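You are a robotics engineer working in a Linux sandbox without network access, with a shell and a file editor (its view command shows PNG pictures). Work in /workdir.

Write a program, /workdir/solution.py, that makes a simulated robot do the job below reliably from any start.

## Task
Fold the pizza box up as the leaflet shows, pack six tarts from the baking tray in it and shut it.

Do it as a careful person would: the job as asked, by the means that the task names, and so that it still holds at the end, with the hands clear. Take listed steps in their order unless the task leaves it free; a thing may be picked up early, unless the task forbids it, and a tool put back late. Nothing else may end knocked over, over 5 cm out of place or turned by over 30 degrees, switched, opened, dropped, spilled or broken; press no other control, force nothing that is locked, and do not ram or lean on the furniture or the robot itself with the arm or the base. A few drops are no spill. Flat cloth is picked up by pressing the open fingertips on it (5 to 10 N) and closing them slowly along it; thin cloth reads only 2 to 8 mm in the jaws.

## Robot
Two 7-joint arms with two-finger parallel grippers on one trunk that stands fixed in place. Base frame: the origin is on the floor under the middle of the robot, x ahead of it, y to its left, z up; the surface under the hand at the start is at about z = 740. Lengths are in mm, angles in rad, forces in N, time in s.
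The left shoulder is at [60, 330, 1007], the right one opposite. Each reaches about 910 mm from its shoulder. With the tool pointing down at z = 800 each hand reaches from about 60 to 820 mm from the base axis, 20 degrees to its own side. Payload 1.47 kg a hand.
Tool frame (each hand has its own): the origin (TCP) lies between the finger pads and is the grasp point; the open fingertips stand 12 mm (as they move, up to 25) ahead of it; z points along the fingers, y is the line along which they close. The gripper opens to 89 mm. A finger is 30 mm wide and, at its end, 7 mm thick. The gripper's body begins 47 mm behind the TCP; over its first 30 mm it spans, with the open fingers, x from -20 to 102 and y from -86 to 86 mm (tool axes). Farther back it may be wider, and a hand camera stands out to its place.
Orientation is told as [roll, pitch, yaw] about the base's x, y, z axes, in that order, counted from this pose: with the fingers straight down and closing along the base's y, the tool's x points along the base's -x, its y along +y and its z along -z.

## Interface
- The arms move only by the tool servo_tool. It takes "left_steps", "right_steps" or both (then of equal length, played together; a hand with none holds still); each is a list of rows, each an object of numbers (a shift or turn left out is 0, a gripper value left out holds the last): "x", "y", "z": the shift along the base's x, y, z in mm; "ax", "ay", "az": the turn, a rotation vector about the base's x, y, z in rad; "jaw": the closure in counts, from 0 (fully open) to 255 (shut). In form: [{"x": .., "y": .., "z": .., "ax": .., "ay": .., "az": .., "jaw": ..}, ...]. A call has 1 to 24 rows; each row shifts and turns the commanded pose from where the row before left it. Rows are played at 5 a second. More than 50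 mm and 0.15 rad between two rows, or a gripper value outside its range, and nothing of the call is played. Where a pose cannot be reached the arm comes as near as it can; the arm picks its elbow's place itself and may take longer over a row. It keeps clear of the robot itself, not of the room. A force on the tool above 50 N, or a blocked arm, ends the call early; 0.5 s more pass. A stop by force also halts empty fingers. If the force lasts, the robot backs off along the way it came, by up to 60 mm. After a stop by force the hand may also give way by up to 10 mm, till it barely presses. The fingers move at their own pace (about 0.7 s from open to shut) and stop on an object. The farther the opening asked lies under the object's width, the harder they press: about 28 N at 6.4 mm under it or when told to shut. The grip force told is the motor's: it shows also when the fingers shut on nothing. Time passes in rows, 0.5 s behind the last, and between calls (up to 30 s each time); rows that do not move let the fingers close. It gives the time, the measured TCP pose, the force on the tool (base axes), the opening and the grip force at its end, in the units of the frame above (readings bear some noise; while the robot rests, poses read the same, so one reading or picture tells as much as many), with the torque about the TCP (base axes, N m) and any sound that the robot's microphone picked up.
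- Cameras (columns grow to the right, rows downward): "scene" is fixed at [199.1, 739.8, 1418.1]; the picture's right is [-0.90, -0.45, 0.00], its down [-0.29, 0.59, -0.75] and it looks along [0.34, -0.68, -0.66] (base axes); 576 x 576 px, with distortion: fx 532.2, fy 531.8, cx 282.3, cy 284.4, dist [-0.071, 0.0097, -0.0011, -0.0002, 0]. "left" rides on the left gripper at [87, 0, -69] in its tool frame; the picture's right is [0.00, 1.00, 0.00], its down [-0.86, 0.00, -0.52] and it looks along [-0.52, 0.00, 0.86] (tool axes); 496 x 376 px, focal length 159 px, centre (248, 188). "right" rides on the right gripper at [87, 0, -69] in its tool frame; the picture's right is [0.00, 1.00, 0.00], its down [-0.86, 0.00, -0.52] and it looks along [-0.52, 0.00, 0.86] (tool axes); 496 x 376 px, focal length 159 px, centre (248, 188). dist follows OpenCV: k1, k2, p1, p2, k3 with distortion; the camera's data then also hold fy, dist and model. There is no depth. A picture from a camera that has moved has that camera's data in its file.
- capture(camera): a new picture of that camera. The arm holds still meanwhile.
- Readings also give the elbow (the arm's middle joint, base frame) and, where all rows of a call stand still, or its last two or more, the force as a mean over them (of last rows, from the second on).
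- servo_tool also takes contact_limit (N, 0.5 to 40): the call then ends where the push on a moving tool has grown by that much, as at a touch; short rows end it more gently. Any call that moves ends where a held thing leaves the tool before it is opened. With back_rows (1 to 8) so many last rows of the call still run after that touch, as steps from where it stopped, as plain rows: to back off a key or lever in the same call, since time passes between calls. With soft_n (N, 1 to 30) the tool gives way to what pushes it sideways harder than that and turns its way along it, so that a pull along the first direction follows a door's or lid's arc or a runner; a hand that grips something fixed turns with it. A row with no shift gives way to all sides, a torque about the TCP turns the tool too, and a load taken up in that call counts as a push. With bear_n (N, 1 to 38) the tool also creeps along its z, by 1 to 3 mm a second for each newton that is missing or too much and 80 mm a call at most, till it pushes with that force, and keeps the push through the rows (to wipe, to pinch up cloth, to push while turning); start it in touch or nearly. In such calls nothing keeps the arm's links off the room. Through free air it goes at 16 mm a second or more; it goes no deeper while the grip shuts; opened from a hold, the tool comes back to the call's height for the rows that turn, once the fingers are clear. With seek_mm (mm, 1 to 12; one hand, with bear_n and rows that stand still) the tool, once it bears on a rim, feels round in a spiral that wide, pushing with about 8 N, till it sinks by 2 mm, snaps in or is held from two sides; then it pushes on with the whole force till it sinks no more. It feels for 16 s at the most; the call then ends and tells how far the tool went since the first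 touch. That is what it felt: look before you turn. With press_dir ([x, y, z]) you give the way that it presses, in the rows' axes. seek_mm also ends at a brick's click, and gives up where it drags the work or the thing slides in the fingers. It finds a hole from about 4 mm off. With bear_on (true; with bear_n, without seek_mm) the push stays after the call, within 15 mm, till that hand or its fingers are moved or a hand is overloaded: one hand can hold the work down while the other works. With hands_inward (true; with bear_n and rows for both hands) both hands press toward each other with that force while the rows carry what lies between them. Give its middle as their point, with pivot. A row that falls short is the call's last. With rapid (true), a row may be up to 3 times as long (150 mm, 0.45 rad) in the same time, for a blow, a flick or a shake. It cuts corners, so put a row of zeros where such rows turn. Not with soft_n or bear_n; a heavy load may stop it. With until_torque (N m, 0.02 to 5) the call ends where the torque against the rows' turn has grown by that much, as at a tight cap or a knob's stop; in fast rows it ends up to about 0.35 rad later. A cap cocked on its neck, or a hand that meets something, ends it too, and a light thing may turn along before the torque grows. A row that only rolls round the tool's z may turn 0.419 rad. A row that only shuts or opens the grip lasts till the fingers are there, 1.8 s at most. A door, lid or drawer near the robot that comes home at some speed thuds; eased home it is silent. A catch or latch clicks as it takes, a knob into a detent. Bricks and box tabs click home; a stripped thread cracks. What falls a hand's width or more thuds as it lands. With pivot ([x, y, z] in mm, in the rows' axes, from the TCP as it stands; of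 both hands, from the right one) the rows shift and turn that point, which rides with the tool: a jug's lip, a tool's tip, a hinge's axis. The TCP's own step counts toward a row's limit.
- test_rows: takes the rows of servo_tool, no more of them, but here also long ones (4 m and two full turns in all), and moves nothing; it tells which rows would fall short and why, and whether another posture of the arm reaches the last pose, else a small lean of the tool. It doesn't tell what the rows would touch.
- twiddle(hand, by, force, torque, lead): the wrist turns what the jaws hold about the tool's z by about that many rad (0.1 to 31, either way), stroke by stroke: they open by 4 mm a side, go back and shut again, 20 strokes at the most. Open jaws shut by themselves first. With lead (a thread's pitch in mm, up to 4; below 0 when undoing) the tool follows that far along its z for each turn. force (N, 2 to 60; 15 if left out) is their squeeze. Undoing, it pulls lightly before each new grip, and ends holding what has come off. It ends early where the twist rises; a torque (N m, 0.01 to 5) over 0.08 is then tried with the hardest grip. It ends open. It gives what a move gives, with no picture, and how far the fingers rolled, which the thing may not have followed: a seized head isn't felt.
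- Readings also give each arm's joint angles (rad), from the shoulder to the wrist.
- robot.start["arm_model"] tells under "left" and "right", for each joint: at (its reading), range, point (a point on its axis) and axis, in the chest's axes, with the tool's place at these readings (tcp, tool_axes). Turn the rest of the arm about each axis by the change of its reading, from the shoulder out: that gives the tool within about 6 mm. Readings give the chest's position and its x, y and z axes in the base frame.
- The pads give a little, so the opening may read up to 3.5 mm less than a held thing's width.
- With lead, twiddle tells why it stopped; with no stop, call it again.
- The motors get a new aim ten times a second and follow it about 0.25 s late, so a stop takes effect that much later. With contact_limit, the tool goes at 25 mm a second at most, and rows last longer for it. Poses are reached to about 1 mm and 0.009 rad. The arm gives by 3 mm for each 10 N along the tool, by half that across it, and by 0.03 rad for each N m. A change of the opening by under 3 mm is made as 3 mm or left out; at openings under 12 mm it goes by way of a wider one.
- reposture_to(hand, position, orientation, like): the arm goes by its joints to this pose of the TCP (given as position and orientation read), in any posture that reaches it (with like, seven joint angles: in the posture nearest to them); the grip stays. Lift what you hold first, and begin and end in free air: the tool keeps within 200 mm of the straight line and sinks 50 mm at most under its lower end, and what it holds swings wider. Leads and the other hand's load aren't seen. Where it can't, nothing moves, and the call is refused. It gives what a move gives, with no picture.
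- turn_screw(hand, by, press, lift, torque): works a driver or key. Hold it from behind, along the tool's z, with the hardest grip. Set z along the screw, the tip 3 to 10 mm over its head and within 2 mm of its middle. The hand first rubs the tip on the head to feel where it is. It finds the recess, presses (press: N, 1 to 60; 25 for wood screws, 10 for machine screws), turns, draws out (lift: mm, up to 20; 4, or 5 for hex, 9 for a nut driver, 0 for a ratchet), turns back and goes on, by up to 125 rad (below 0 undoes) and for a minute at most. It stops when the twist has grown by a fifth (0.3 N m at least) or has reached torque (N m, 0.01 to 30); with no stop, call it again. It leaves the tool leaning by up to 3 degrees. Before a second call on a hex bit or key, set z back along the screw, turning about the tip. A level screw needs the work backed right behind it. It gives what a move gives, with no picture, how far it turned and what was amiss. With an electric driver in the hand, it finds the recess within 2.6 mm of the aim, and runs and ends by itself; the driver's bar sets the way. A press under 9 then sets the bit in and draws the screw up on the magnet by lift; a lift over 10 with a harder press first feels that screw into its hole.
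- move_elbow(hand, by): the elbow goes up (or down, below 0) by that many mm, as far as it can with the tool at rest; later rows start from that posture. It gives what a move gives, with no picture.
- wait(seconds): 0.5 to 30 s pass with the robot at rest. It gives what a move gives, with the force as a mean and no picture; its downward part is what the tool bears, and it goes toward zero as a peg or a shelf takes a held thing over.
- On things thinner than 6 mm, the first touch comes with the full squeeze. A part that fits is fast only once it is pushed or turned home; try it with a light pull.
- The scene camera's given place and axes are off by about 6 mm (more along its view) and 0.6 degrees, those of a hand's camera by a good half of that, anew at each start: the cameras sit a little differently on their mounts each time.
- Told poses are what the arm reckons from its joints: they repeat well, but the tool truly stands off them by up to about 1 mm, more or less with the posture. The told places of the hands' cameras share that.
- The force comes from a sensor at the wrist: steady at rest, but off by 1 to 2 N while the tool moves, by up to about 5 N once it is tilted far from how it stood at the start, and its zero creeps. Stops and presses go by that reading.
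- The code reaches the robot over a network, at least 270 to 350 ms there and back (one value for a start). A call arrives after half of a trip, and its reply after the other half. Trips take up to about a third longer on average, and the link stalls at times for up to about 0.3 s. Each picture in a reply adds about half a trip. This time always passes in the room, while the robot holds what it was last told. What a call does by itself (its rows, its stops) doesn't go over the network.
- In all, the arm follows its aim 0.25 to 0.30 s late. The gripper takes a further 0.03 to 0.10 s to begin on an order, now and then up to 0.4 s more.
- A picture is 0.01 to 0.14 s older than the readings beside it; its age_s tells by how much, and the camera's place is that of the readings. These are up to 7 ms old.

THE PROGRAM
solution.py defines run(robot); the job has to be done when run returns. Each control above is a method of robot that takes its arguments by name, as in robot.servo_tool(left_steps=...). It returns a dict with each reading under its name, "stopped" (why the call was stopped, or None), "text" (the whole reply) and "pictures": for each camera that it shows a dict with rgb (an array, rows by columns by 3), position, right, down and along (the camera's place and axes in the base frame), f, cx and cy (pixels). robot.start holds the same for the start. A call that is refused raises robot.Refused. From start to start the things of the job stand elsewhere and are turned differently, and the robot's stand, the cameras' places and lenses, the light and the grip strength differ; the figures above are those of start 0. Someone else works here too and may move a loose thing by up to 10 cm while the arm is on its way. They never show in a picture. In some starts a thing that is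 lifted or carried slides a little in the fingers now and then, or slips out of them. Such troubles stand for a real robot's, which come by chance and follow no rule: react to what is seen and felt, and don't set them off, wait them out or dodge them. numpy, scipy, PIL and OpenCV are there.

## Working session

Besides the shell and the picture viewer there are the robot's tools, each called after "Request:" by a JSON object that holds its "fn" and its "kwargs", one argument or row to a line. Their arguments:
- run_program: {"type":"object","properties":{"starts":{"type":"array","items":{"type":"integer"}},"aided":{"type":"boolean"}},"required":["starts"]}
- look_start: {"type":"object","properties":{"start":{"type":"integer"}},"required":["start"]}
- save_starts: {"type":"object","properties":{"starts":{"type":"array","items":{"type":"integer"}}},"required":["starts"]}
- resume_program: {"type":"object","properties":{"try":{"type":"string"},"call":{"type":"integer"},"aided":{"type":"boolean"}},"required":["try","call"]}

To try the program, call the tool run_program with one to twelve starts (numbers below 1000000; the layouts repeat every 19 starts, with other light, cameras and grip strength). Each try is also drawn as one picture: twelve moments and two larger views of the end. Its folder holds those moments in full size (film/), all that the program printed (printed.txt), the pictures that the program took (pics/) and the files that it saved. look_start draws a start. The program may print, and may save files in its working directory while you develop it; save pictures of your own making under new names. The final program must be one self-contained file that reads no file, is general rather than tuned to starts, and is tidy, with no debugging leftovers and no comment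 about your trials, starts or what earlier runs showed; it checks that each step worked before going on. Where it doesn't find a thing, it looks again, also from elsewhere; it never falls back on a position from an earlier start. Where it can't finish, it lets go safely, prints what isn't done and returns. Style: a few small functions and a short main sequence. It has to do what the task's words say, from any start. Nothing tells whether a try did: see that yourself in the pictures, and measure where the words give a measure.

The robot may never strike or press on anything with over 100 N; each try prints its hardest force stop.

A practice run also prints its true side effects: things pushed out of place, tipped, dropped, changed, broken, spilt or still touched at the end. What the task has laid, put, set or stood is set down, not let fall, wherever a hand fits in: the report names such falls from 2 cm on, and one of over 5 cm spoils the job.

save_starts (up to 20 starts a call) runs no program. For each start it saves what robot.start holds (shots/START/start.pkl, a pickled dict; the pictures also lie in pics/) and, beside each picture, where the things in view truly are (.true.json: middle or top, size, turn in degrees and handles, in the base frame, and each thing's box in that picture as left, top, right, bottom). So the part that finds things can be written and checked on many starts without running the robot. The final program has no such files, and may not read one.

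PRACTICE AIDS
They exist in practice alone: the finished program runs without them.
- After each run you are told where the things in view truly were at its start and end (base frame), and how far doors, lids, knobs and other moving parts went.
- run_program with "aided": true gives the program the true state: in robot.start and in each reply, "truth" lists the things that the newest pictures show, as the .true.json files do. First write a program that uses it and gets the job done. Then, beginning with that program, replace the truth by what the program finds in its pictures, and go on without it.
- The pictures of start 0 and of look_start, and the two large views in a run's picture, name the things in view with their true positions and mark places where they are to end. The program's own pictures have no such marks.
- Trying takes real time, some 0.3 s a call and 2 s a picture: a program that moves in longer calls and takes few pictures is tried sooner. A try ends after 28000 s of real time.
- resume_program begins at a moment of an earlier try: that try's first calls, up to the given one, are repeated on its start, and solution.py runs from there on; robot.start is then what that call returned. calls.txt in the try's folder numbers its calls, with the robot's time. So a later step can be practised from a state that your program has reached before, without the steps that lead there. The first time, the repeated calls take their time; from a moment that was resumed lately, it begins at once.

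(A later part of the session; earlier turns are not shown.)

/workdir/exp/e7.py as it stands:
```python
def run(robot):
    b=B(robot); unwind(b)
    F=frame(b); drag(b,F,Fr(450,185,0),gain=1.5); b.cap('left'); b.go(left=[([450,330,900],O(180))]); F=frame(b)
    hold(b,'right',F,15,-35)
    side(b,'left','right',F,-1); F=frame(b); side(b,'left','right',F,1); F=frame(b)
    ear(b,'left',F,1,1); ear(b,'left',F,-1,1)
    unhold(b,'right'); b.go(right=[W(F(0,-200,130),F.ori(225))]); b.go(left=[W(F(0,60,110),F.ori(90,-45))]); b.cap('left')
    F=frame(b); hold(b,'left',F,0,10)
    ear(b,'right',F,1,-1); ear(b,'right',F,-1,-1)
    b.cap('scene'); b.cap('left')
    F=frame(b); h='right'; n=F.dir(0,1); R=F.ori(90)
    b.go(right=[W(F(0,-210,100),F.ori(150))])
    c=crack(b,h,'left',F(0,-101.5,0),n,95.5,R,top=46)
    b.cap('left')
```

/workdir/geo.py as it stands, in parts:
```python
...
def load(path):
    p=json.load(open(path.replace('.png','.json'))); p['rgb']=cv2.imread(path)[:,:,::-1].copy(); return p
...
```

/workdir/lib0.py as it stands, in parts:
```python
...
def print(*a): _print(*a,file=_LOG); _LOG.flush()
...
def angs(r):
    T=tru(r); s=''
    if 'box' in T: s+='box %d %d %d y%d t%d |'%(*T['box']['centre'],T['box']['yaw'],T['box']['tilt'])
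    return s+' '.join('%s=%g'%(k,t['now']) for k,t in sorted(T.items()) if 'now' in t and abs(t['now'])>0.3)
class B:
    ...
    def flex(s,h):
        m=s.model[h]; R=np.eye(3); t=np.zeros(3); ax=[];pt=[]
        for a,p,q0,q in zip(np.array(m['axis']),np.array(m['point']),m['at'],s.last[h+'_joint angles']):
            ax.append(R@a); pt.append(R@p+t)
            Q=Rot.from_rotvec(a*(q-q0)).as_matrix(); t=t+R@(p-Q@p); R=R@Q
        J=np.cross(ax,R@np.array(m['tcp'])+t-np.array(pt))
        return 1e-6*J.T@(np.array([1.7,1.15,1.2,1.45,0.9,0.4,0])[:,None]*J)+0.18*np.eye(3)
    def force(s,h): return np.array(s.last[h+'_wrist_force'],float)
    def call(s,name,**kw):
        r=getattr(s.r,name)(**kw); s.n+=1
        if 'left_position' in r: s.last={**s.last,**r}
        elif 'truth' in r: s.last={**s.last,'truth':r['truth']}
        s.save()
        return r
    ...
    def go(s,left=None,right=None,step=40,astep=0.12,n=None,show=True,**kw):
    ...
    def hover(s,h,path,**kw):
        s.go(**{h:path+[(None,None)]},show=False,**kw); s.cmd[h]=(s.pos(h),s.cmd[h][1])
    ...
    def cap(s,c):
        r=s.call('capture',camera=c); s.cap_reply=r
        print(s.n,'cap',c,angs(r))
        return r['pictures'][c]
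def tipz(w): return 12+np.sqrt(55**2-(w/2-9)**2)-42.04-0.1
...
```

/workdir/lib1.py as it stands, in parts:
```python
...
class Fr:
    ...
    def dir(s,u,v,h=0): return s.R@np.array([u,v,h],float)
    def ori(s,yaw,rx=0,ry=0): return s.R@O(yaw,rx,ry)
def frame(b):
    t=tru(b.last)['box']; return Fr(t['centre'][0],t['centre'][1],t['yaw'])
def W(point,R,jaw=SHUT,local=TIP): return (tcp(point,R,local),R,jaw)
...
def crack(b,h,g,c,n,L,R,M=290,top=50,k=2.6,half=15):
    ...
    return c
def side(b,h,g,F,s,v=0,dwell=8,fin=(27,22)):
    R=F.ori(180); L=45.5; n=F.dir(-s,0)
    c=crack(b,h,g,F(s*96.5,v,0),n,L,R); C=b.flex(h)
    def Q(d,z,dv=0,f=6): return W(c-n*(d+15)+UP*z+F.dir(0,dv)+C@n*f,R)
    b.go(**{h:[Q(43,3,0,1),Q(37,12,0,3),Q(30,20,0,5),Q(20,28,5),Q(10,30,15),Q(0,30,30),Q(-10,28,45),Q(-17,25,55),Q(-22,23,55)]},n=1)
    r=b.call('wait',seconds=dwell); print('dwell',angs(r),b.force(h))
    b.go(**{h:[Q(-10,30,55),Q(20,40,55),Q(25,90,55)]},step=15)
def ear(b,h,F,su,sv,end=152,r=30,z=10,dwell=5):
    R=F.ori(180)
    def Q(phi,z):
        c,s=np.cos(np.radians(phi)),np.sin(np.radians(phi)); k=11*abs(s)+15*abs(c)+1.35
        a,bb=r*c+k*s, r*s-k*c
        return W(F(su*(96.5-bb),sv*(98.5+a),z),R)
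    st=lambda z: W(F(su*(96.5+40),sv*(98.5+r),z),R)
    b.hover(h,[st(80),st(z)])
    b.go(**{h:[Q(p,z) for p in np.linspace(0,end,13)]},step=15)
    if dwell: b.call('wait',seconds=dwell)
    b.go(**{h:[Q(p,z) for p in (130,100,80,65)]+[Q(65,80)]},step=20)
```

View /workdir/start0/pics/000_scene.png

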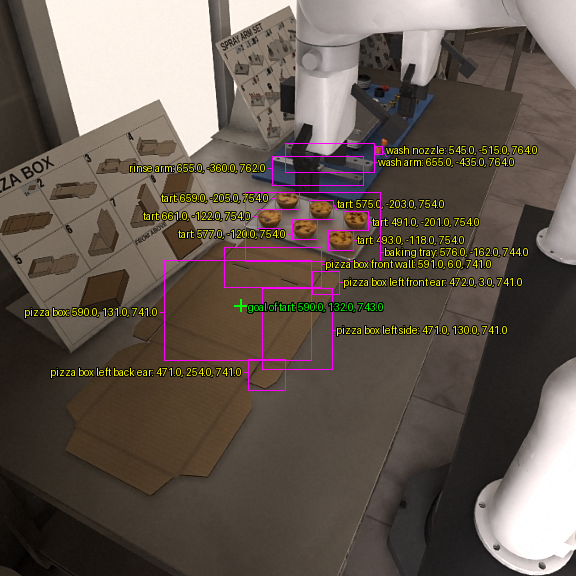

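```bash
cd /workdir; cat shots/0/pics/000_scene.true.json | python3 -c "
import json,sys
for t in json.load(sys.stdin): print(t)" | cut -c1-600; cat runs/028_start0/log.txt | cut -c1-220; cat runs/029_start0/log.txt runs/030_start0/log.txt | cut -c1-220
```

```text
time_s
things
1 l [ 445.7  125.5 1049.3] e [ 0.2 -0.2  0.1] F [0.4 0.4 0.1] w 8.8   box 590 131 741 y0 t0 |
1 r [ 427.7 -295.1 1000.1] e [-0.1 -0.1  0.2] F [-0.2  0.1  0. ] w 9.2   box 590 131 741 y0 t0 |
2 l [590.5 318.9 808.1] e [0.5 0.5 0.1] F [-0.2 -0.1  0. ] w 8.8   box 590 131 741 y0 t0 |
2 r [589.8  42.8 809.2] e [-0.2 -0.8  1.2] F [-0.1 -0.6  0.4] w 9.2   box 590 131 741 y0 t0 |
3 l [591.2 318.  770.4] e [ 1.2 -0.4  7.7] F [-4.7 -0.5 15.6] w 9.2   box 591 131 741 y0 t0 |
3 r [590.7  44.5 770.4] e [0.7 0.9 7.7] F [-2.3 -1.3 11. ] w 0.7   box 591 131 741 y0 t0 |
4 l [386.8 400.4 770.5] e [6.8 1.  7.8] F [ 7.1 -1.7 17.9] w 8.8   box 467 202 742 y7 t0 |LB=0.4 LS=0.4 LW=1.3
4 r [385.9 123.1 770.6] e [ 5.9 -1.5  7.9] F [ 3.8 -3.9 12.2] w 8.8   box 467 202 742 y7 t0 |LB=0.4 LS=0.4 LW=1.3
5 l [379.8 399.3 868. ] e [-0.2 -0.1 -0. ] F [ 0.1 -0.1 -0.2] w 7.6   box 464 203 742 y7 t0 |LB=0.4 LS=0.4 LW=1.3
5 r [379.4 124.3 868.2] e [-0.6 -0.3  0.2] F [-0.3 -0.1  0.4] w 8.5   box 464 203 742 y7 t0 |LB=0.4 LS=0.4 LW=1.3
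6 cap left box 464 203 742 y7 t0 |LB=0.4 LS=0.4 LW=1.3
7 l [451.4 330.4 899.9] e [ 1.4  0.4 -0.1] F [ 0.2  0.  -0.1] w 7.6   box 464 203 742 y7 t0 |LS=0.4
9 r [483.1 150.4 770. ] e [ 4.7  5.7 22.1] F [-2.9 -1.9 29.4] w 8.8   box 464 203 741 y7 t0 |LS=0.4 RS=0.4
10 r [482.9 150.2 769.9] e [ 7.4  6.9 26.2] F [-1.5 -1.3 34.9] w 8.5   box 464 203 741 y7 t0 |LS=0.4 RS=0.4
12 l [302.8 183.9 764.7] e [0.3 0.3 1.1] F [-0.3  0.1  2.3] w 7.6   box 464 203 741 y7 t0 |LB=0.4 LS=0.4 RS=0.4
13 l [308.8 183.8 764.9] e [-4.6 -0.2 -0.3] F [-9.7 -1.9  6.2] w 7.6   box 464 203 741 y7 t0 |LB=0.4 RS=0.4
13 r [482.2 150.5 770. ] e [12.9  5.  28.3] F [ 3.7 -1.4 35.6] w 9.5   box 464 203 741 y7 t0 |LB=0.4 RS=0.4
edge [368.8 191.2 740.2]
14 l [325.8 187.2 800. ] e [-6.   1.2 -0.2] F [-12.3  -0.7   6.2] w 7.6   box 465 203 741 y7 t0 |LB=0.4 LS=50.9 RS=0.4
15 l [300.1 182.6 768.6] e [-0.8 -0.2  0.7] F [0.3 0.5 0.4] w 7.6   box 465 203 741 y7 t0 |LB=0.4 LS=21.8 RS=0.4
15 r [482.9 151.  770.1] e [ 7.4  7.7 26.4] F [-2.4 -0.4 33.6] w 9.2   box 465 203 741 y7 t0 |LB=0.4 LS=21.8 RS=0.4
16 l [371.2 245.3 789.6] e [-1.3 -0.9  0.3] F [-5.  -3.6  2.7] w 7.9   box 468 205 741 y5 t0 |LB=0.4 LS=130.2 RS=0.4
dwell box 468 205 741 y5 t0 |LS=130.4 RS=0.4 [-4.  -2.9  2.2]
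18 l [326.9 240.6 856.3] e [1.  0.1 0. ] F [ 0.3  0.4 -0.2] w 7.6   box 468 205 741 y5 t0 |LS=76.8 RS=0.4
20 l [628.5 219.5 764.5] e [0.3 0.2 2.1] F [2.1 0.1 2.8] w 7.6   box 468 205 741 y5 t0 |LS=76.8 RS=0.4
21 l [623.7 218.1 764.8] e [8.5 2.  9.1] F [12.   2.1  7.9] w 7.6   box 468 205 741 y5 t0 |LS=76.8
21 r [484.9 152.2 769.9] e [ 3.1 11.3 24.2] F [-4.8  3.1 32.1] w 8.5   box 468 205 741 y5 t0 |LS=76.8
edge [563.4 212.8 740.1]
22 l [606.6 217.3 798.3] e [11.7  4.  11. ] F [16.7  4.4  9.5] w 7.6   box 466 204 741 y5 t0 |LS=76.8 RS=48.1
23 l [630.8 218.6 768. ] e [-0.9 -0.2  0.2] F [0.2 0.3 0.1] w 7.6   box 466 204 741 y5 t0 |LS=76.8 RS=20.8
23 r [483.6 151.3 770.1] e [ 8.1  8.  26.4] F [-1.8  0.1 34.7] w 8.5   box 466 204 741 y5 t0 |LS=76.8 RS=20.8
24 l [551.3 263.1 789.9] e [ 3.2 -2.4  4.4] F [ 5.9 -2.3  2.6] w 7.9   box 465 205 741 y6 t0 |LS=76.8 RS=130.8
dwell box 464 205 741 y6 t0 |LS=76.8 RS=131.7 [ 4.7 -2.   2.6]
26 l [593.5 269.7 852.8] e [-1.4  0.1  0.3] F [-0.1  0.2 -0.1] w 7.6   box 464 205 741 y6 t0 |LS=76.8 RS=77.5
28 l [520.9 292.3 773.9] e [ 0.8 -0.3 -0.8] F [-0.6  0.1  0.4] w 7.6   box 464 205 741 y6 t0 |LS=76.7 RB=150.5 RS=76
30 l [527.1 339.4 843.9] e [ 0.  -0.1 -0.8] F [0.2 0.3 0.1] w 7.6   box 465 205 741 y6 t0 |LS=76.7 RB=88.5 RS=75.9
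32 l [392.6 279.1 775.2] e [1.7 0.  0.5] F [0.5 1.1 0.4] w 7.6   box 465 205 741 y6 t0 |LB=146.4 LS=75.8 RS=75.9
34 l [375.1 323.  844.8] e [ 0.7 -0.5  0.1] F [ 0.  -0.1  0. ] w 7.6   box 465 205 741 y6 t0 |LB=85.4 LS=75.2 RS=75.9
35 (slip stop row 6 )
36 r [482.7 151.8 879.9] e [ 0.1 -0.3  0. ] F [-0.3 -0.1  0.4] w 8.5   box 464 204 742 y6 t0 |LB=85.4 LS=75.2 LW=1.2 RS=75.9
37 r [484.8   4.8 895.3] e [-0.1 -1.3  0.6] F [ 0.1  0.1 -0.4] w 8.5   box 464 204 742 y6 t0 |LB=85.4 LS=75.2 LW=1.2
38 l [454.5 280.8 867.4] e [-1.4 -1.2 -0. ] F [0.  0.2 0.1] w 7.6   box 464 204 742 y6 t0 |LB=85.4 LS=75.2 RB=88.4 RS=75.9
39 cap left box 464 204 742 y6 t0 |LB=85.4 LS=75.2 RB=88.4 RS=75.9
41 l [457.9 231.  770.2] e [ 4.2 -1.1 11.7] F [-1.2 -1.3 27.1] w 7.6   box 464 204 741 y6 t0 |LB=85.4 LS=75.2 RB=88.4 RS=75.9
42 l [457.7 231.1 770.1] e [ 6.4 -0.3 14.3] F [-0.3 -1.8 33.3] w 7.6   box 464 204 741 y6 t0 |LB=85.4 LS=75.2 RB=88.4 RS=75.9
44 r [538.2 129.6 775. ] e [ 1.1 -0.3  0.3] F [-0.7 -0.4 -0.1] w 8.5   box 464 204 741 y6 t0 |LB=85.4 LS=75.2 RB=88.4 RF=148.8 RS=74.4
46 r [554.7  85.9 845.2] e [1.1 0.4 0.5] F [-0.1 -0.1 -0.1] w 8.5   box 464 204 741 y6 t0 |LB=85.4 LS=75.2 RB=88.4 RF=87.6 RS=74.3
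48 r [408.  116.5 775.2] e [0.1 0.1 0.5] F [ 0.5 -0.4 -0.1] w 8.5   box 464 204 741 y6 t0 |LB=85.4 LF=149.8 LS=75.2 RB=88.4 RS=74.3
50 r [400.9  70.3 845.4] e [-0.   0.8  0.7] F [-0.4  0.3 -0.2] w 8.5   box 464 204 741 y6 t0 |LB=85.4 LF=87.2 LS=74.6 RB=88.4 RS=74.3
51 cap scene box 464 204 741 y6 t0 |LB=85.4 LF=87.2 LS=74.6 RB=88.4 RS=74.3
52 cap left box 464 204 741 y6 t0 |LB=85.4 LF=87.2 LS=74.6 RB=88.4 RS=74.3
53 r [486.   -4.  865.1] e [0.  0.8 0.4] F [-0.2  0.1 -0.1] w 8.5   box 464 204 741 y6 t0 |LB=85.4 LF=87.2 LS=74.6 RB=88.4 RS=74.3
55 r [486.7 -12.1 764.8] e [0.7 0.1 1.7] F [-1.1 -0.3  3.1] w 7.9   box 464 204 741 y6 t0 |LB=85.4 LS=74.6 RB=88.4 RS=74.3
56 l [457.6 231.1 770.1] e [ 6.4  1.9 14.1] F [-1.8  2.6 34.1] w 7.9   box 464 204 741 y6 t0 |LB=85.4 LS=74.6 RB=88.4 RS=74.3
56 r [485.8  -5.8 765. ] e [ 2.6 -3.6  2.8] F [ 0.9 -6.9  5.8] w 8.5   box 464 204 741 y6 t0 |LB=85.4 LS=74.6 RB=88.4 RS=74.3
edge [474.2 104.1 740.3]
57 r [482.   26.7 833.9] e [ 2.4 -3.5  1.2] F [ 1.6 -5.4  2.9] w 7.9   box 464 204 741 y6 t0 |FW=33.7 IW=13.9 LB=85.4 LS=74.6 RB=88.4 RS=74.3 WT=16.1
58 l [457.6 231.3 770.1] e [ 6.3 -0.1 14.3] F [-1.  -0.6 33.5] w 7.9   box 464 204 741 y6 t0 |FW=10.2 IW=-0.4 LB=85.4 LS=74.6 RB=88.4 RS=74.3 WT=1.7
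58 r [486.8 -13.9 768.3] e [ 0.2 -0.1  0.3] F [-0.3 -0.2  0.1] w 8.5   box 464 204 741 y6 t0 |FW=10.2 IW=-0.4 LB=85.4 LS=74.6 RB=88.4 RS=74.3 WT=1.7
59 cap left box 464 204 741 y6 t0 |FW=10.2 IW=-0.4 LB=85.4 LS=74.6 RB=88.4 RS=74.3 WT=1.7
59 r [485.4  -3.6 773.4] e [ 1.3 -5.1  0. ] F [-1.2 -8.5  1.2] w 8.5   box 465 204 741 y6 t0 |FW=11.4 IW=-0.4 LB=85.4 LS=74.6 RB=88.4 RS=74.3 WT=1.7
60 r [481.4  32.6 830.4] e [ 0.3 -0.5  0.2] F [ 0.4 -1.6 -1.3] w 8.5   box 465 204 741 y6 t0 |FW=45.3 IW=7.2 LB=85.4 LS=74.6 RB=88.4 RS=74.3 WT=10.8
61 r [475.8  84.2 852.2] e [-0.2  0.1  0.5] F [ 0.9 -1.6 -0.4] w 8.5   box 465 204 741 y6 t0 |FW=80.8 IW=6.3 LB=85.4 LS=74.6 RB=88.4 RS=74.3 WT=9.7
62 r [475.4  92.2 850.5] e [0.2 0.1 0.5] F [-0.2 -1.8  0.6] w 8.5   box 465 204 741 y6 t0 |FW=86.8 IW=6 LB=85.4 LF=88.6 LS=74.6 RB=88.4 WT=9.4
63 r [474.  101.9 849.4] e [-0.1 -0.1  0.4] F [ 0.9 -2.4  0.1] w 8.5   box 465 204 741 y6 t0 |FW=93.4 IW=5.9 LB=85.4 LF=102.2 LS=74.5 RB=88.4 WT=9.4
64 r [473.1 110.7 846.4] e [ 0.  -1.3  0.4] F [-0.1 -3.8  1.1] w 8.5   box 465 204 741 y6 t0 |FW=95.9 IW=9.7 LB=85.4 LF=114.5 LS=73.9 RB=88.4 WT=14.4
65 r [472.4 119.2 843.3] e [ 0.2 -0.7  1.3] F [ 0.  -3.2  2.2] w 8.5   box 465 204 741 y6 t0 |FW=100.6 IW=11.2 LB=85.4 LS=70.5 RB=88.4 RS=72.8 WT=16.3
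66 r [471.6 126.5 838.6] e [ 0.1 -0.4  1.6] F [-1.1 -3.9  2.7] w 8.5   box 465 204 741 y6 t0 |FW=103.2 IW=12.5 LB=85.4 LS=69.7 RB=88.4 RS=71.2 WT=22.7
67 r [470.9 132.2 832.6] e [-0.1  0.3  2.6] F [-0.7 -2.8  3.2] w 8.5   box 465 204 741 y6 t0 |FW=104.4 IW=12.6 LB=85.4 LF=144.2 LS=68.3 RB=88.4 WT=32
68 r [470.7 136.3 826.4] e [0.  1.5 3.4] F [-0.5 -1.6  4. ] w 8.5   box 465 204 741 y6 t0 |FW=105.3 IW=12.5 LB=85.4 LF=144.4 LS=67 RF=146.8 WT=41.5
69 r [470.4 138.4 820.9] e [-0.2  2.6  5.9] F [-2.2 -1.4  8. ] w 8.5   box 465 204 741 y6 t0 |FW=105.9 IW=12.5 LB=85.4 LF=145.9 LS=67.1 RF=146 WT=48.3
70 cap left box 465 204 741 y6 t0 |FW=105.9 IW=12.5 LB=85.4 LF=146.2 LS=67.2 RF=145.9 WT=48.6
71 r [470.8 133.7 864.4] e [-0.7  0.8 -0.3] F [ 0.1  0.1 -0.7] w 8.5   box 465 204 741 y6 t0 |FW=59.8 IW=1.3 LB=85.4 LS=66.7 RB=88.4 RS=65.7 WT=22.5
72 cap left box 465 204 741 y6 t0 |FW=59.8 IW=1.3 LB=85.4 LS=66.7 RB=88.4 RS=65.7 WT=22.5
62 r [484.6   9.3 839.8] e [-0.9  0.7  0.1] F [-0.3 -0.2 -0.3] w 8.5   box 465 204 741 y6 t0 |FW=38.3 IW=1.2 LB=85.4 LF=87.2 LS=74.6 RF=87.5 RS=74.3 WT=3.5
64 r [473.8 108.2 835.3] e [-0.6 -0.2  0.2] F [ 0.  -0.1 -0.1] w 54.7   box 465 204 741 y6 t0 |FW=38.2 IW=0.9 LB=85.4 LF=87.2 LS=74.6 RF=87.5 RS=74.2 WT=3.1
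65 r [472.3 108.3 826.2] e [-1.3 -0.5 -1.5] F [-0.1 -0.1 -0.2] w 54.7   box 465 204 741 y6 t0 |FW=38.2 IW=0.9 LB=85.4 LF=87.2 LS=74.6 RF=87.5 RS=74.2 WT=3.1
66 r [473.4 107.5 820.4] e [-0.5 -0.2 -1.5] F [ 0.2  0.1 -0.2] w 54.7   box 465 204 741 y6 t0 |FW=38.2 IW=0.9 LB=85.4 LF=87.2 LS=74.6 RF=87.5 RS=74.2 WT=3.1
67 r [472.9 109.5 814.3] e [-0.6 -0.  -1.1] F [ 0.1  0.1 -0.1] w 54.7   box 465 204 741 y6 t0 |FW=38.2 IW=0.9 LB=85.4 LF=87.2 LS=74.6 RF=87.5 RS=74.2 WT=3.1
68 r [472.7 111.6 805.8] e [-0.6  0.1 -1.6] F [ 0.  -0.4  0. ] w 54.7   box 465 204 741 y6 t0 |FW=38.2 IW=0.9 LB=85.4 LF=87.2 LS=74.6 RF=87.5 RS=74.2 WT=3.1
69 r [473.1 112.1 800.2] e [-0.3 -0.5 -0. ] F [ 0.  -0.1 -0.3] w 54.7   box 465 204 741 y6 t0 |FW=38.2 IW=0.9 LB=85.4 LF=87.2 LS=74.6 RF=87.5 RS=74.2 WT=3.1
70 r [473.7 111.6 792.8] e [-0.  -0.  -0.3] F [-0.2 -0.1  0. ] w 54.7   box 465 204 741 y6 t0 |FW=38.2 IW=0.9 LB=85.4 LF=87.2 LS=74.6 RF=87.5 RS=74.2 WT=3.1
71 r [474.7 108.5 786.1] e [ 0.2 -0.4 -0.4] F [ 0.2 -0.1 -0.1] w 54.7   box 465 204 741 y6 t0 |FW=36.8 IW=0.9 LB=85.4 LF=87.2 LS=74.6 RF=87.5 RS=74.2 WT=3.1
72 cap left box 465 204 741 y6 t0 |FW=36.8 IW=0.9 LB=85.4 LF=87.2 LS=74.6 RF=87.5 RS=74.2 WT=3.1
73 r [473.5 123.4 786.6] e [ 0.1 -0.5 -0.6] F [ 0.  -0.1 -0.1] w 44.8   box 465 204 741 y6 t0 |FW=36.8 IW=0.9 LB=85.4 LF=87.2 LS=74.6 RF=87.5 RS=74.2 WT=3.1
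74 r [473.7 119.3 783.8] e [-0.2 -0.2 -0.3] F [-0.2 -0.1 -0.1] w 35.6   box 465 204 741 y6 t0 |FW=36.8 IW=0.9 LB=85.4 LF=87.2 LS=74.6 RF=87.5 RS=74.2 WT=3.1
75 r [474.7 115.  780. ] e [ 0.4 -0.5 -0.6] F [-0.2  0.2 -0.2] w 27.5   box 465 204 741 y6 t0 |FW=36.8 IW=0.9 LB=85.4 LF=87.2 LS=74.6 RF=87.5 RS=74.2 WT=3.1
76 r [474.4 111.3 777.4] e [-0.3 -0.2 -0.5] F [-0.3  0.1  0. ] w 19.6   box 465 204 741 y6 t0 |FW=36.7 IW=0.9 LB=85.4 LF=87.2 LS=74.6 RF=87.5 RS=74.2 WT=3.1
77 r [475.2 107.4 775.7] e [ 0.1 -0.1 -0.1] F [-0.2  0.  -0.2] w 11.5   box 465 204 741 y6 t0 |FW=36.7 IW=0.9 LB=85.3 LF=87.2 LS=74.6 RF=87.5 RS=74.2 WT=3.1
78 r [474.8 108.5 775.1] e [-0.2 -0.  -0.3] F [-0.1 -0.1 -0.1] w 3.6   box 465 204 741 y6 t0 |FW=36.7 IW=0.9 LB=85.3 LF=87.2 LS=74.6 RF=87.5 RS=74.2 WT=3.1
79 cap left box 465 204 741 y6 t0 |FW=36.7 IW=0.9 LB=85.3 LF=87.2 LS=74.6 RF=87.5 RS=74.2 WT=3.1
80 r [474.9 104.9 775.4] e [-0.4 -0.6 -0.3] F [0.  1.4 0.5] w 25.2   box 465 204 741 y6 t0 |FW=26.6 IW=0.9 LB=85.3 LF=87.2 LS=74.6 RF=87.5 RS=74.2 WT=3.1
81 r [474.2 105.3 843.6] e [-1.1 -0.2 -1.1] F [ 0.  -0.4 -0.3] w 25.6   box 465 204 741 y6 t0 |FW=28.6 IW=0.9 LB=85.3 LF=87.2 LS=74.6 RF=87.5 RS=74.2 WT=3.1
82 cap left box 465 204 741 y6 t0 |FW=28.6 IW=0.9 LB=85.3 LF=87.2 LS=74.6 RF=87.5 RS=74.2 WT=3.1
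```

```bash
cd /workdir; ls tmp pics; cat runs/030_start0/printed.txt | head -50; ls runs/030_start0
```

```text
pics:

tmp:
a.png
b.png
fitc.py
leaf.png
scenes0.png
scenes1.png
calls.txt
film
film.png
hist.pkl
log.txt
pics
printed.txt
solution.py
```

View /workdir/tmp/leaf.png

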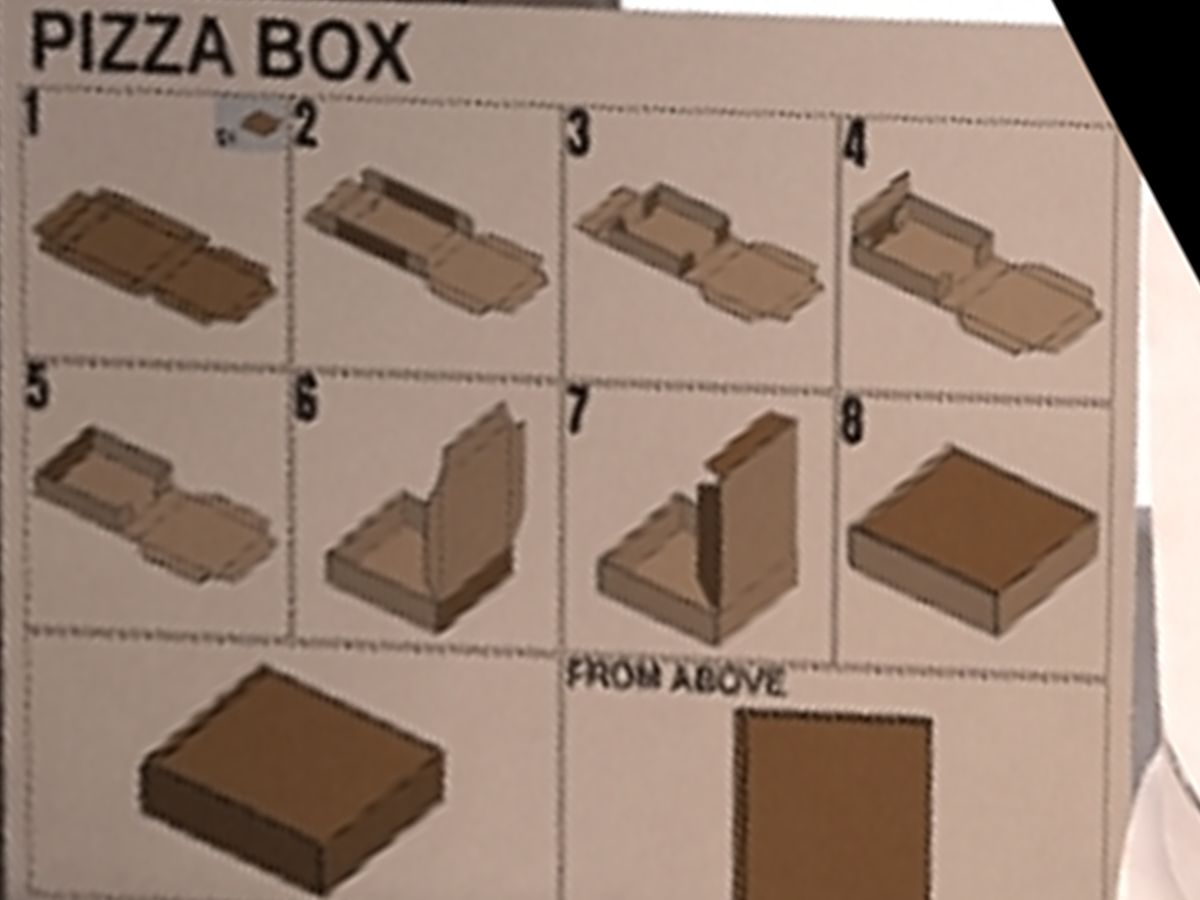

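```bash
cd /workdir; python3 -c "
import json
for t in json.load(open('shots/0/pics/000_scene.true.json'))['things']: print(t)" | cut -c1-700; cat runs/030_start0/printed.txt | wc
```

```text
{'name': 'pizza box', 'centre': [590.0, 131.0, 741.0], 'size': [193.0, 203.0, 3.0], 'yaw': 0.0, 'tilt': 0, 'foot_top_z': [740.0, 743.0], 'box': [164, 260, 311, 360]}
{'name': 'tart', 'centre': [659.0, -205.0, 754.0], 'size': [52.0, 52.0, 20.0], 'yaw': 14.0, 'tilt': 0, 'foot_top_z': [744.0, 763.0], 'box': [275, 192, 299, 209]}
{'name': 'pizza box inside', 'top': [590.0, 132.0, 743.0], 'size': [166.0, 166.0], 'yaw': 0.0}
{'name': 'tart', 'centre': [661.0, -122.0, 754.0], 'size': [52.0, 52.0, 20.0], 'yaw': -43.0, 'tilt': 0, 'foot_top_z': [744.0, 763.0], 'box': [257, 209, 281, 228]}
{'name': 'tart', 'centre': [493.0, -118.0, 754.0], 'size': [52.0, 52.0, 20.0], 'yaw': 89.0, 'tilt': 0, 'foot_top_z': [744.0, 763.0], 'box': [328, 230, 353, 250]}
{'name': 'tart', 'centre': [577.0, -120.0, 754.0], 'size': [52.0, 52.0, 20.0], 'yaw': -157.0, 'tilt': 0, 'foot_top_z': [744.0, 763.0], 'box': [292, 219, 317, 239]}
{'name': 'tart', 'centre': [491.0, -201.0, 754.0], 'size': [52.0, 52.0, 20.0], 'yaw': 146.0, 'tilt': 0, 'foot_top_z': [744.0, 763.0], 'box': [343, 211, 368, 230]}
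{'name': 'tart', 'centre': [575.0, -203.0, 754.0], 'size': [52.0, 52.0, 20.0], 'yaw': -100.0, 'tilt': 0, 'foot_top_z': [744.0, 763.0], 'box': [309, 200, 333, 219]}
{'name': 'pizza box left side', 'centre': [471.0, 130.0, 741.0], 'moves': 'turns', 'axis': [0.0, 1.0, 0.0], 'pivot': [494.0, 130.0, 741.0], 'now': 0.0, 'shut_open': [90.0, 0.0], 'box': [262, 288, 332, 369]}
{'name': 'baking tray', 'centre': [576.0, -162.0, 744.0], 'size': [165.0, 260.0, 8.0], 'yaw': 89.0, 'tilt': 0, 'foot_top_z': [740.0, 748.0], 'box': [245, 192, 380, 261]}
{'name': 'pizza box left front ear', 'centre': [472.0, 3.0, 741.0], 'handles': [[481.0, -19.0, 741.0]], 'moves': 'turns', 'axis': [-1.0, 0.0, 0.0], 'pivot': [471.0, 32.0, 741.0], 'now': -0.0, 'shut_open': [90.0, 0.0], 'box': [312, 271, 339, 294]}
{'name': 'pizza box left back ear', 'centre': [471.0, 254.0, 741.0], 'handles': [[480.0, 273.0, 741.0]], 'moves': 'turns', 'axis': [1.0, 0.0, 0.0], 'pivot': [470.0, 228.0, 741.0], 'now': 0.0, 'shut_open': [90.0, 0.0], 'box': [248, 359, 285, 390]}
{'name': 'rinse arm', 'centre': [655.0, -360.0, 762.0], 'size': [240.0, 24.0, 20.0], 'yaw': 0.0, 'tilt': 0, 'foot_top_z': [752.0, 772.0], 'box': [272, 156, 363, 185]}
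{'name': 'wash nozzle', 'centre': [545.0, -515.0, 764.0], 'size': [16.0, 16.0, 23.0], 'yaw': -90.0, 'tilt': 0, 'foot_top_z': [753.0, 776.0], 'box': [375, 146, 382, 154]}
{'name': 'wash arm', 'centre': [655.0, -435.0, 764.0], 'size': [240.0, 30.0, 24.0], 'yaw': 0.0, 'tilt': 0, 'foot_top_z': [752.0, 776.0], 'box': [285, 143, 374, 172]}
{'name': 'pizza box front wall', 'centre': [591.0, 6.0, 741.0], 'moves': 'turns', 'axis': [-1.0, 0.0, 0.0], 'pivot': [591.0, 29.0, 741.0], 'now': -0.0, 'shut_open': [90.0, 0.0], 'box': [224, 247, 321, 287]}
      0       0       0
```

```bash
cd /workdir; python3 - <<'E'
s=open('lib1.py').read()
old=s[s.index('def side('):s.index('def ear(')]
new='''def side(b,h,g,F,s,v=0,dwell=8,end=155):
    R=F.ori(180); L=45.5; n=F.dir(-s,0)
    c=crack(b,h,g,F(s*96.5,v,0),n,L,R); C=b.flex(h)
    def Q(d,z,dv=0,f=6,fz=0): return W(c-n*(d+15)+UP*z+F.dir(0,dv)+C@(n*f-UP*fz),R)
    def A(th,dv,r=33):
        t=np.radians(th); return Q(r*np.cos(t)+1.35*np.sin(t),1.35+r*np.sin(t)-1.35*np.cos(t),dv,7.5*np.sin(t),-7.5*np.cos(t))
    b.go(**{h:[Q(43,3,0,1),Q(37,12,0,3),Q(30,20,0,5),Q(20,28,5),Q(10,32,15),A(90,30),A(105,45),A(120,55),A(135,55),A(145,55),A(end,55)]},n=1)
    r=b.call('wait',seconds=dwell); print('dwell',angs(r),b.force(h))
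    b.go(**{h:[Q(-22,30,55),Q(-5,38,55),Q(20,45,55),Q(25,90,55)]},step=15)
'''
open('lib1.py','w').write(s.replace(old,new))
E
cat lib0.py lib1.py exp/e7.py > solution.py
```

```text
(no output)
```

Request:
{"fn": "run_program", "kwargs": {
  "starts": [0],
  "aided": true
}}

```text
start 0: the program ran to its end; ended at 169 s after 58 calls; force stops 0; side effects: pizza box is still touched; picture: runs/031_start0/film.png
truly, at the start (base frame, mm): pizza box middle [590.0, 131.0, 741.0], turned 0.0 degrees; tart middle [659.0, -205.0, 754.0], turned 14.0 degrees; pizza box inside top [590.0, 132.0, 743.0], turned 0.0 degrees; tart middle [661.0, -122.0, 754.0], turned -43.0 degrees; tart middle [493.0, -118.0, 754.0], turned 89.0 degrees; tart middle [577.0, -120.0, 754.0], turned -157.0 degrees; tart middle [491.0, -201.0, 754.0], turned 146.0 degrees; tart middle [575.0, -203.0, 754.0], turned -100.0 degrees; pizza box left side middle [471.0, 130.0, 741.0], turned to 0.0 degrees (shut 90.0, open 0.0); baking tray middle [576.0, -162.0, 744.0], turned 89.0 degrees; pizza box left front ear middle [472.0, 3.0, 741.0], turned to -0.0 degrees (shut 90.0, open 0.0); pizza box left back ear middle [471.0, 254.0, 741.0], turned to 0.0 degrees (shut 90.0, open 0.0); rinse arm middle [655.0, -360.0, 762.0], turned 0.0 degrees; wash nozzle middle [545.0, -515.0, 764.0], turned -90.0 degrees; wash arm middle [655.0, -435.0, 764.0], turned 0.0 degrees; pizza box front wall middle [591.0, 6.0, 741.0], turned to -0.0 degrees (shut 90.0, open 0.0)
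truly, at the end (base frame, mm): pizza box middle [464.0, 203.0, 741.0], turned 6.0 degrees; tart middle [659.0, -205.0, 754.0], turned 14.0 degrees; pizza box inside top [463.0, 204.0, 743.0], turned 6.0 degrees; tart middle [661.0, -122.0, 754.0], turned -43.0 degrees; tart middle [493.0, -118.0, 754.0], turned 89.0 degrees; tart middle [577.0, -120.0, 754.0], turned -157.0 degrees; pizza box inner wall middle [481.0, 30.0, 757.0], turned to 0.2 degrees (shut 90.0, open 0.0); pizza box wall top middle [478.0, 54.0, 752.0], turned to -0.1 degrees (shut 90.0, open 0.0); pizza box front wall middle [476.0, 80.0, 746.0], turned to 12.0 degrees (shut 90.0, open 0.0); pizza box left side middle [365.0, 193.0, 764.0], turned to 84.3 degrees (shut 90.0, open 0.0); pizza box left back ear middle [381.0, 294.0, 766.0], turned to 88.2 degrees (shut 90.0, open 0.0); pizza box back wall middle [451.0, 326.0, 741.0], turned to 0.1 degrees (shut 90.0, open 0.0); pizza box right side middle [563.0, 213.0, 764.0], turned to 82.3 degrees (shut 90.0, open 0.0); pizza box left front ear middle [403.0, 97.0, 767.0], turned to 87.7 degrees (shut 90.0, open 0.0); pizza box right front ear middle [544.0, 112.0, 768.0], turned to 89.2 degrees (shut 90.0, open 0.0); baking tray middle [576.0, -162.0, 744.0], turned 89.0 degrees
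truly, parts that move: pizza box left side turns from 90 (shut) to 0 (open) degrees: 0 at the start, 0 to 146.6 on the way, 84.3 at the end; pizza box left front ear turns from 90 (shut) to 0 (open) degrees: -0 at the start, -27.9 to 149.9 on the way, 87.7 at the end; pizza box left back ear turns from 90 (shut) to 0 (open) degrees: 0 at the start, -27.9 to 150.8 on the way, 88.2 at the end; pizza box front wall turns from 90 (shut) to 0 (open) degrees: -0 at the start, -0 to 36.4 on the way, 12 at the end; pizza box lid turns from 90 (shut) to 0 (open) degrees: 0 at the start, 0 to 0.1 on the way, 0 at the end; pizza box back wall turns from 90 (shut) to 0 (open) degrees: -0 at the start, -0.1 to 0.1 on the way, 0.1 at the end; pizza box wall top turns from 90 (shut) to 0 (open) degrees: 0 at the start, -0.1 to 13.3 on the way, -0.1 at the end; pizza box inner wall turns from 90 (shut) to 0 (open) degrees: 0 at the start, 0 to 11.9 on the way, 0.2 at the end
```

```bash
cd /workdir; ./lg | cut -c1-200 | tail -48
```

```text
7 l [451.4 330.4 900. ] e [1.4 0.4 0. ] F [ 0.1  0.1 -0.1] w 8.5   box 465 202 742 y6 t0 |LS=0.4 RB=0.4
9 r [483.9 149.1 770.1] e [ 5.4  5.8 22.1] F [-1.3 -0.9 28.3] w 7.9   box 465 202 741 y6 t0 |LS=0.4
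10 r [483.7 148.9 770. ] e [ 7.   7.2 26.3] F [-0.5 -0.5 33.3] w 7.9   box 465 202 741 y6 t0 |LS=0.4
12 l [303.3 185.6 764.9] e [0.2 0.2 1.3] F [-1.1  1.8  5.9] w 8.5   box 465 202 741 y6 t0 |LB=0.5 LS=0.4
13 l [309.2 186.  765. ] e [-4.9  0.4 -0.2] F [-8.4 -1.4  5.8] w 8.5   box 465 202 741 y6 t0 |LB=0.5
13 r [482.8 148.8 769.9] e [12.3  4.8 28.2] F [ 4.6 -0.3 34.1] w 9.2   box 465 202 741 y6 t0 |LB=0.5
edge [369.4 192.3 740.3]
14 l [325.6 189.2 799.8] e [-6.7  1.4 -0.6] F [-13.7   0.5   7.2] w 8.5   box 466 202 741 y6 t0 |LB=0.5 LS=49.8
15 l [300.2 185.3 767.9] e [-1.   0.1 -0.1] F [0.4 0.  0.2] w 8.5   box 466 202 741 y6 t0 |LB=0.5 LS=21.2
15 r [483.5 149.1 770. ] e [ 6.8  7.4 26.3] F [-0.7  0.8 32.9] w 8.8   box 466 202 741 y6 t0 |LB=0.5 LS=21.2
16 l [377.2 247.1 786.1] e [-0.8 -2.1  6.3] F [-9.  -4.1 17. ] w 8.8   box 468 204 741 y5 t0 |LB=-15.4 LF=-15.4 LS=143
dwell box 468 204 741 y4 t0 |LB=-27.9 LF=-27.9 LS=146.6 [-5.6 -4.2 12.1]
18 l [327.1 243.  856.3] e [-0.2  0.6 -0.1] F [0.3 0.2 0.1] w 8.5   box 468 204 741 y4 t0 |LB=-12.8 LF=-12.8 LS=86.7
20 l [628.9 216.  764.6] e [0.5 0.5 2.2] F [0.  1.  3.6] w 8.5   box 468 204 741 y4 t0 |LF=-12.8 LS=86.7 RB=0.4
21 l [623.5 214.4 764.8] e [8.1 1.8 9.1] F [8.6 2.1 8.6] w 8.5   box 468 204 741 y4 t0 |LF=-12.8 LS=86.7 RB=0.4
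21 r [485.  150.2 770. ] e [ 1.9 11.  24.3] F [-3.8  3.7 30. ] w 7.9   box 468 204 741 y4 t0 |LF=-12.8 LS=86.7 RB=0.4
edge [563.1 210.2 740.1]
22 l [606.4 213.8 798. ] e [11.7  3.6 10.7] F [16.1  4.4  8.5] w 8.5   box 465 203 741 y5 t0 |LF=-12.8 LS=86.7 RB=0.4 RS=47.2
23 l [630.9 215.  767.3] e [-0.6  0.  -0.5] F [-0.3  0.3 -0.1] w 8.5   box 465 203 741 y5 t0 |LF=-12.8 LS=86.7 RB=0.4 RS=20.1
23 r [483.6 149.1 769.9] e [ 6.9  7.4 26.2] F [-1.1  0.5 33.3] w 7.9   box 465 203 741 y5 t0 |LF=-12.8 LS=86.7 RB=0.4 RS=20.1
24 l [548.  260.  786.9] e [ 7.5 -3.8 11.9] F [ 6.2 -3.3 13.8] w 8.8   box 464 203 741 y6 t0 |LS=86.7 RB=-7 RF=-7.1 RS=138.9
dwell box 464 204 741 y6 t0 |LS=86.7 RB=-21.5 RF=-21.5 RS=143.8 [ 5.  -3.4 11.9]
26 l [595.7 267.1 851.8] e [ 0.1  0.7 -0.7] F [ 0.   0.3 -0.1] w 8.5   box 464 204 741 y6 t0 |LF=-12.8 LS=86.7 RB=-8.1 RF=-8 RS=84.9
28 l [520.3 291.1 774. ] e [ 0.2 -0.5 -0.7] F [-0.3  0.6  0.4] w 8.5   box 464 204 741 y6 t0 |LS=86.6 RB=150.5 RF=-8 RS=83.4
30 l [526.8 338.8 844.1] e [-0.3  0.3 -0.6] F [0.1 0.1 0.2] w 8.5   box 464 203 741 y6 t0 |LS=86.6 RB=87.9 RF=-8 RS=82.4
32 l [391.4 277.6 775.4] e [ 0.5 -0.5  0.7] F [0.6 0.7 0.2] w 8.5   box 464 203 741 y6 t0 |LB=150.8 LS=84.7 RF=-8 RS=82.4
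34 l [374.1 322.4 845. ] e [-0.3 -0.1  0.3] F [0.2 0.1 0.4] w 8.5   box 464 203 741 y6 t0 |LB=88.3 LS=84.2 RF=-8 RS=82.4
35 r [482.4 150.2 880.7] e [-0.1  0.   0.8] F [-0.3 -0.4  0.2] w 7.9   box 464 203 742 y6 t0 |LB=88.3 LS=84.2 LW=1.3 RF=-8 RS=82.4
36 r [484.3   4.7 896.1] e [-0.6 -0.4  1.4] F [-0.1  0.  -0.1] w 7.9   box 464 203 742 y6 t0 |LB=88.3 LS=84.2 LW=1.3 RB=87.9
37 l [455.4 280.3 867.8] e [-0.5 -0.7  0.4] F [ 0.3 -0.1  0.2] w 8.5   box 464 203 742 y6 t0 |LB=88.3 LS=84.2 RB=87.9 RS=82.4
38 cap left box 464 203 742 y6 t0 |LB=88.3 LS=84.2 RB=87.9 RS=82.4
40 l [458.1 230.1 770.3] e [ 4.5 -1.1 11.8] F [-1.4 -3.3 27.3] w 8.5   box 464 203 741 y6 t0 |LB=88.3 LS=84.2 RB=87.9 RS=82.4
41 l [457.8 230.  770.3] e [ 6.9  1.2 14.5] F [ 1.2 -0.4 30.7] w 8.5   box 464 203 741 y6 t0 |LB=88.3 LS=84.2 RB=87.9 RS=82.4
43 r [537.4 129.6 775.7] e [0.3 0.7 1. ] F [-0.6 -0.7  0.3] w 7.9   box 464 203 741 y6 t0 |LB=88.3 LS=84.2 RB=87.9 RF=152.7 RS=82.8
45 r [553.9  84.3 845.5] e [ 0.3 -0.2  0.8] F [-0.1  0.1 -0.2] w 7.9   box 464 203 741 y6 t0 |LB=88.3 LS=84.2 RB=87.9 RF=89.2 RS=82.3
47 r [408.2 116.5 775.3] e [0.3 1.1 0.6] F [ 0.5 -0.1  0. ] w 7.9   box 464 203 741 y6 t0 |LB=88.3 LF=149.6 LS=85.3 RB=87.9 RS=82.3
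49 r [401.   69.5 845.1] e [0.1 1.  0.4] F [-0.1 -0.2  0.1] w 7.9   box 464 203 741 y6 t0 |LB=88.3 LF=87.7 LS=84.3 RB=87.9 RS=82.3
50 cap scene box 464 203 741 y6 t0 |LB=88.3 LF=87.7 LS=84.3 RB=87.9 RS=82.3
51 cap left box 464 203 741 y6 t0 |LB=88.3 LF=87.7 LS=84.3 RB=87.9 RS=82.3
52 r [485.9  -5.3 865.1] e [-0.1  0.5  0.4] F [-0.2  0.2  0. ] w 7.9   box 464 203 741 y6 t0 |LB=88.2 LF=87.7 LS=84.3 RB=87.9 RS=82.3
54 r [485.8 -13.7 764.8] e [-0.2 -0.5  1.7] F [0.9 0.3 2. ] w 7.9   box 464 203 741 y6 t0 |LB=88.2 LS=84.3 RB=87.9 RS=82.3
55 l [457.5 229.7 770.2] e [ 6.8  3.1 14.2] F [-1.3  2.7 33.5] w 9.2   box 464 203 741 y6 t0 |LB=88.2 LS=84.3 RB=87.9 RS=82.3
55 r [484.   -7.2 765.1] e [ 0.8 -4.   2.9] F [ 0.5 -5.8  5.3] w 7.9   box 464 203 741 y6 t0 |LB=88.2 LS=84.3 RB=87.9 RS=82.3
edge [472.4 102.7 740.4]
56 r [479.5  25.1 834.3] e [ 1.6 -3.7  1.5] F [ 2.4 -5.4  3. ] w 7.6   box 464 203 741 y6 t0 |FW=36.4 IW=11.9 LB=88.2 LS=84.3 RB=87.9 RS=82.3 WT=13.3
57 l [457.6 229.8 770.2] e [ 6.7  1.  14.4] F [-2.   0.8 34.2] w 8.8   box 464 203 741 y6 t0 |FW=12 LB=88.2 LS=84.3 RB=87.9 RS=82.3
57 r [484.6 -15.8 769. ] e [-0.2 -0.6  0.9] F [ 0.1 -0.6 -0.2] w 7.9   box 464 203 741 y6 t0 |FW=12 LB=88.2 LS=84.3 RB=87.9 RS=82.3
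58 cap left box 464 203 741 y6 t0 |FW=12 LB=88.2 LS=84.3 RB=87.9 RS=82.3
```

```bash
cd /workdir; cat >> lib1.py <<'E'
def jaw(w): return int(round(255*(1-w/88.7)))
def dr(a): return np.array([-np.cos(np.radians(a)),np.sin(np.radians(a))])
def nb(a): return np.array([-np.sin(np.radians(a)),-np.cos(np.radians(a))])
E
cat > exp/e14.py <<'E'
def run(robot):
    b=B(robot,(31,57)); F=frame(b); h='right'; n=F.dir(0,1); c=F(0,-101.5,0); C=b.flex(h)
    def Q(x,z,lean=0,w=55,f=(0,0),back=7):
        R=F.ori(180,-lean); t=np.radians(lean)
        fwd=n*np.cos(t)-UP*np.sin(t); dn=-n*np.sin(t)-UP*np.cos(t)
        return (c+n*x+UP*z-fwd*(w/2+back)-dn*tipz(w)+C@(n*f[0]+UP*f[1]),R,jaw(w))
    def A(th,ph,lean,N,s=8):
        p1=min(90,ph/2 if ph<28 else ph-14); a=th+ph
        E=np.array([0,1.35])+44.9*dr(th)+7*dr(th+p1)+43.6*dr(a)+1.35*nb(a)
        P=E-s*dr(max(a,90+lean))
        return Q(*P,lean,55,-N*dr(th))
    b.hover(h,[Q(-104,40,25),Q(-104,13,25)]); C=b.flex(h); print(b.cmd[h][1])
    b.go(right=[A(12,0,25,0),A(12,0,25,4)],n=2)
    for th,ph,le,N in ((20,8,25,6),(28,16,25,9),(34,24,25,11),(36,32,25,11),(36,42,25,9),(36,55,25,7),(36,70,25,6),(36,85,20,5.5),(38,100,12,5.5),(50,100,5,5.5),(62,100,0,5.5),(75,100,0,5.5),(86,100,0,5.5)):
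        b.go(right=[A(th,ph,le,N)],n=2); print('   aim',th,ph)
    b.cap('left'); b.cap('scene')
E
cat lib0.py lib1.py exp/e14.py > solution.py
```

```text
(no output)
```

Request:
{"fn": "resume_program", "kwargs": {
  "try": "031_start0",
  "call": 57,
  "aided": true
}}

```text
start 0: the program ran to its end; ended at 191 s after 17 calls; force stops 0; side effects: pizza box is still touched; picture: runs/032_start0/film.png
truly, at the start (base frame, mm): pizza box middle [590.0, 131.0, 741.0], turned 0.0 degrees; tart middle [659.0, -205.0, 754.0], turned 14.0 degrees; pizza box inside top [590.0, 132.0, 743.0], turned 0.0 degrees; tart middle [661.0, -122.0, 754.0], turned -43.0 degrees; tart middle [493.0, -118.0, 754.0], turned 89.0 degrees; tart middle [577.0, -120.0, 754.0], turned -157.0 degrees; tart middle [491.0, -201.0, 754.0], turned 146.0 degrees; tart middle [575.0, -203.0, 754.0], turned -100.0 degrees; pizza box left side middle [471.0, 130.0, 741.0], turned to 0.0 degrees (shut 90.0, open 0.0); baking tray middle [576.0, -162.0, 744.0], turned 89.0 degrees; pizza box left front ear middle [472.0, 3.0, 741.0], turned to -0.0 degrees (shut 90.0, open 0.0); pizza box left back ear middle [471.0, 254.0, 741.0], turned to 0.0 degrees (shut 90.0, open 0.0); rinse arm middle [655.0, -360.0, 762.0], turned 0.0 degrees; wash nozzle middle [545.0, -515.0, 764.0], turned -90.0 degrees; wash arm middle [655.0, -435.0, 764.0], turned 0.0 degrees; pizza box front wall middle [591.0, 6.0, 741.0], turned to -0.0 degrees (shut 90.0, open 0.0)
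truly, at the end (base frame, mm): pizza box middle [464.0, 203.0, 741.0], turned 6.0 degrees; tart middle [659.0, -205.0, 754.0], turned 14.0 degrees; pizza box inside top [464.0, 204.0, 743.0], turned 6.0 degrees; tart middle [661.0, -122.0, 754.0], turned -43.0 degrees; tart middle [493.0, -118.0, 754.0], turned 89.0 degrees; pizza box front wall middle [476.0, 80.0, 747.0], turned to 14.0 degrees (shut 90.0, open 0.0); pizza box wall top middle [478.0, 55.0, 753.0], turned to 0.0 degrees (shut 90.0, open 0.0); pizza box left front ear middle [404.0, 97.0, 767.0], turned to 87.7 degrees (shut 90.0, open 0.0); pizza box right front ear middle [544.0, 112.0, 768.0], turned to 89.2 degrees (shut 90.0, open 0.0); pizza box inner wall middle [481.0, 30.0, 759.0], turned to 0.2 degrees (shut 90.0, open 0.0); pizza box left side middle [365.0, 193.0, 764.0], turned to 84.3 degrees (shut 90.0, open 0.0); pizza box left back ear middle [381.0, 294.0, 766.0], turned to 88.2 degrees (shut 90.0, open 0.0); pizza box back wall middle [451.0, 326.0, 741.0], turned to 0.2 degrees (shut 90.0, open 0.0); pizza box right back ear middle [528.0, 309.0, 767.0], turned to 87.8 degrees (shut 90.0, open 0.0); pizza box right side middle [563.0, 213.0, 764.0], turned to 82.3 degrees (shut 90.0, open 0.0); pizza box lid middle [440.0, 445.0, 742.0], turned to -0.1 degrees (shut 90.0, open 0.0)
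truly, parts that move: pizza box left side turns from 90 (shut) to 0 (open) degrees: 0 at the start, 0 to 146.6 on the way, 84.3 at the end; pizza box left front ear turns from 90 (shut) to 0 (open) degrees: -0 at the start, -27.9 to 149.9 on the way, 87.7 at the end; pizza box left back ear turns from 90 (shut) to 0 (open) degrees: 0 at the start, -27.9 to 150.8 on the way, 88.2 at the end; pizza box front wall turns from 90 (shut) to 0 (open) degrees: -0 at the start, -0 to 36.4 on the way, 14 at the end; pizza box lid turns from 90 (shut) to 0 (open) degrees: 0 at the start, -0.1 to 0.1 on the way, -0.1 at the end; pizza box back wall turns from 90 (shut) to 0 (open) degrees: -0 at the start, -0.1 to 0.2 on the way, 0.2 at the end; pizza box wall top turns from 90 (shut) to 0 (open) degrees: 0 at the start, -0.1 to 13.3 on the way, 0 at the end; pizza box inner wall turns from 90 (shut) to 0 (open) degrees: 0 at the start, 0 to 11.9 on the way, 0.2 at the end
```

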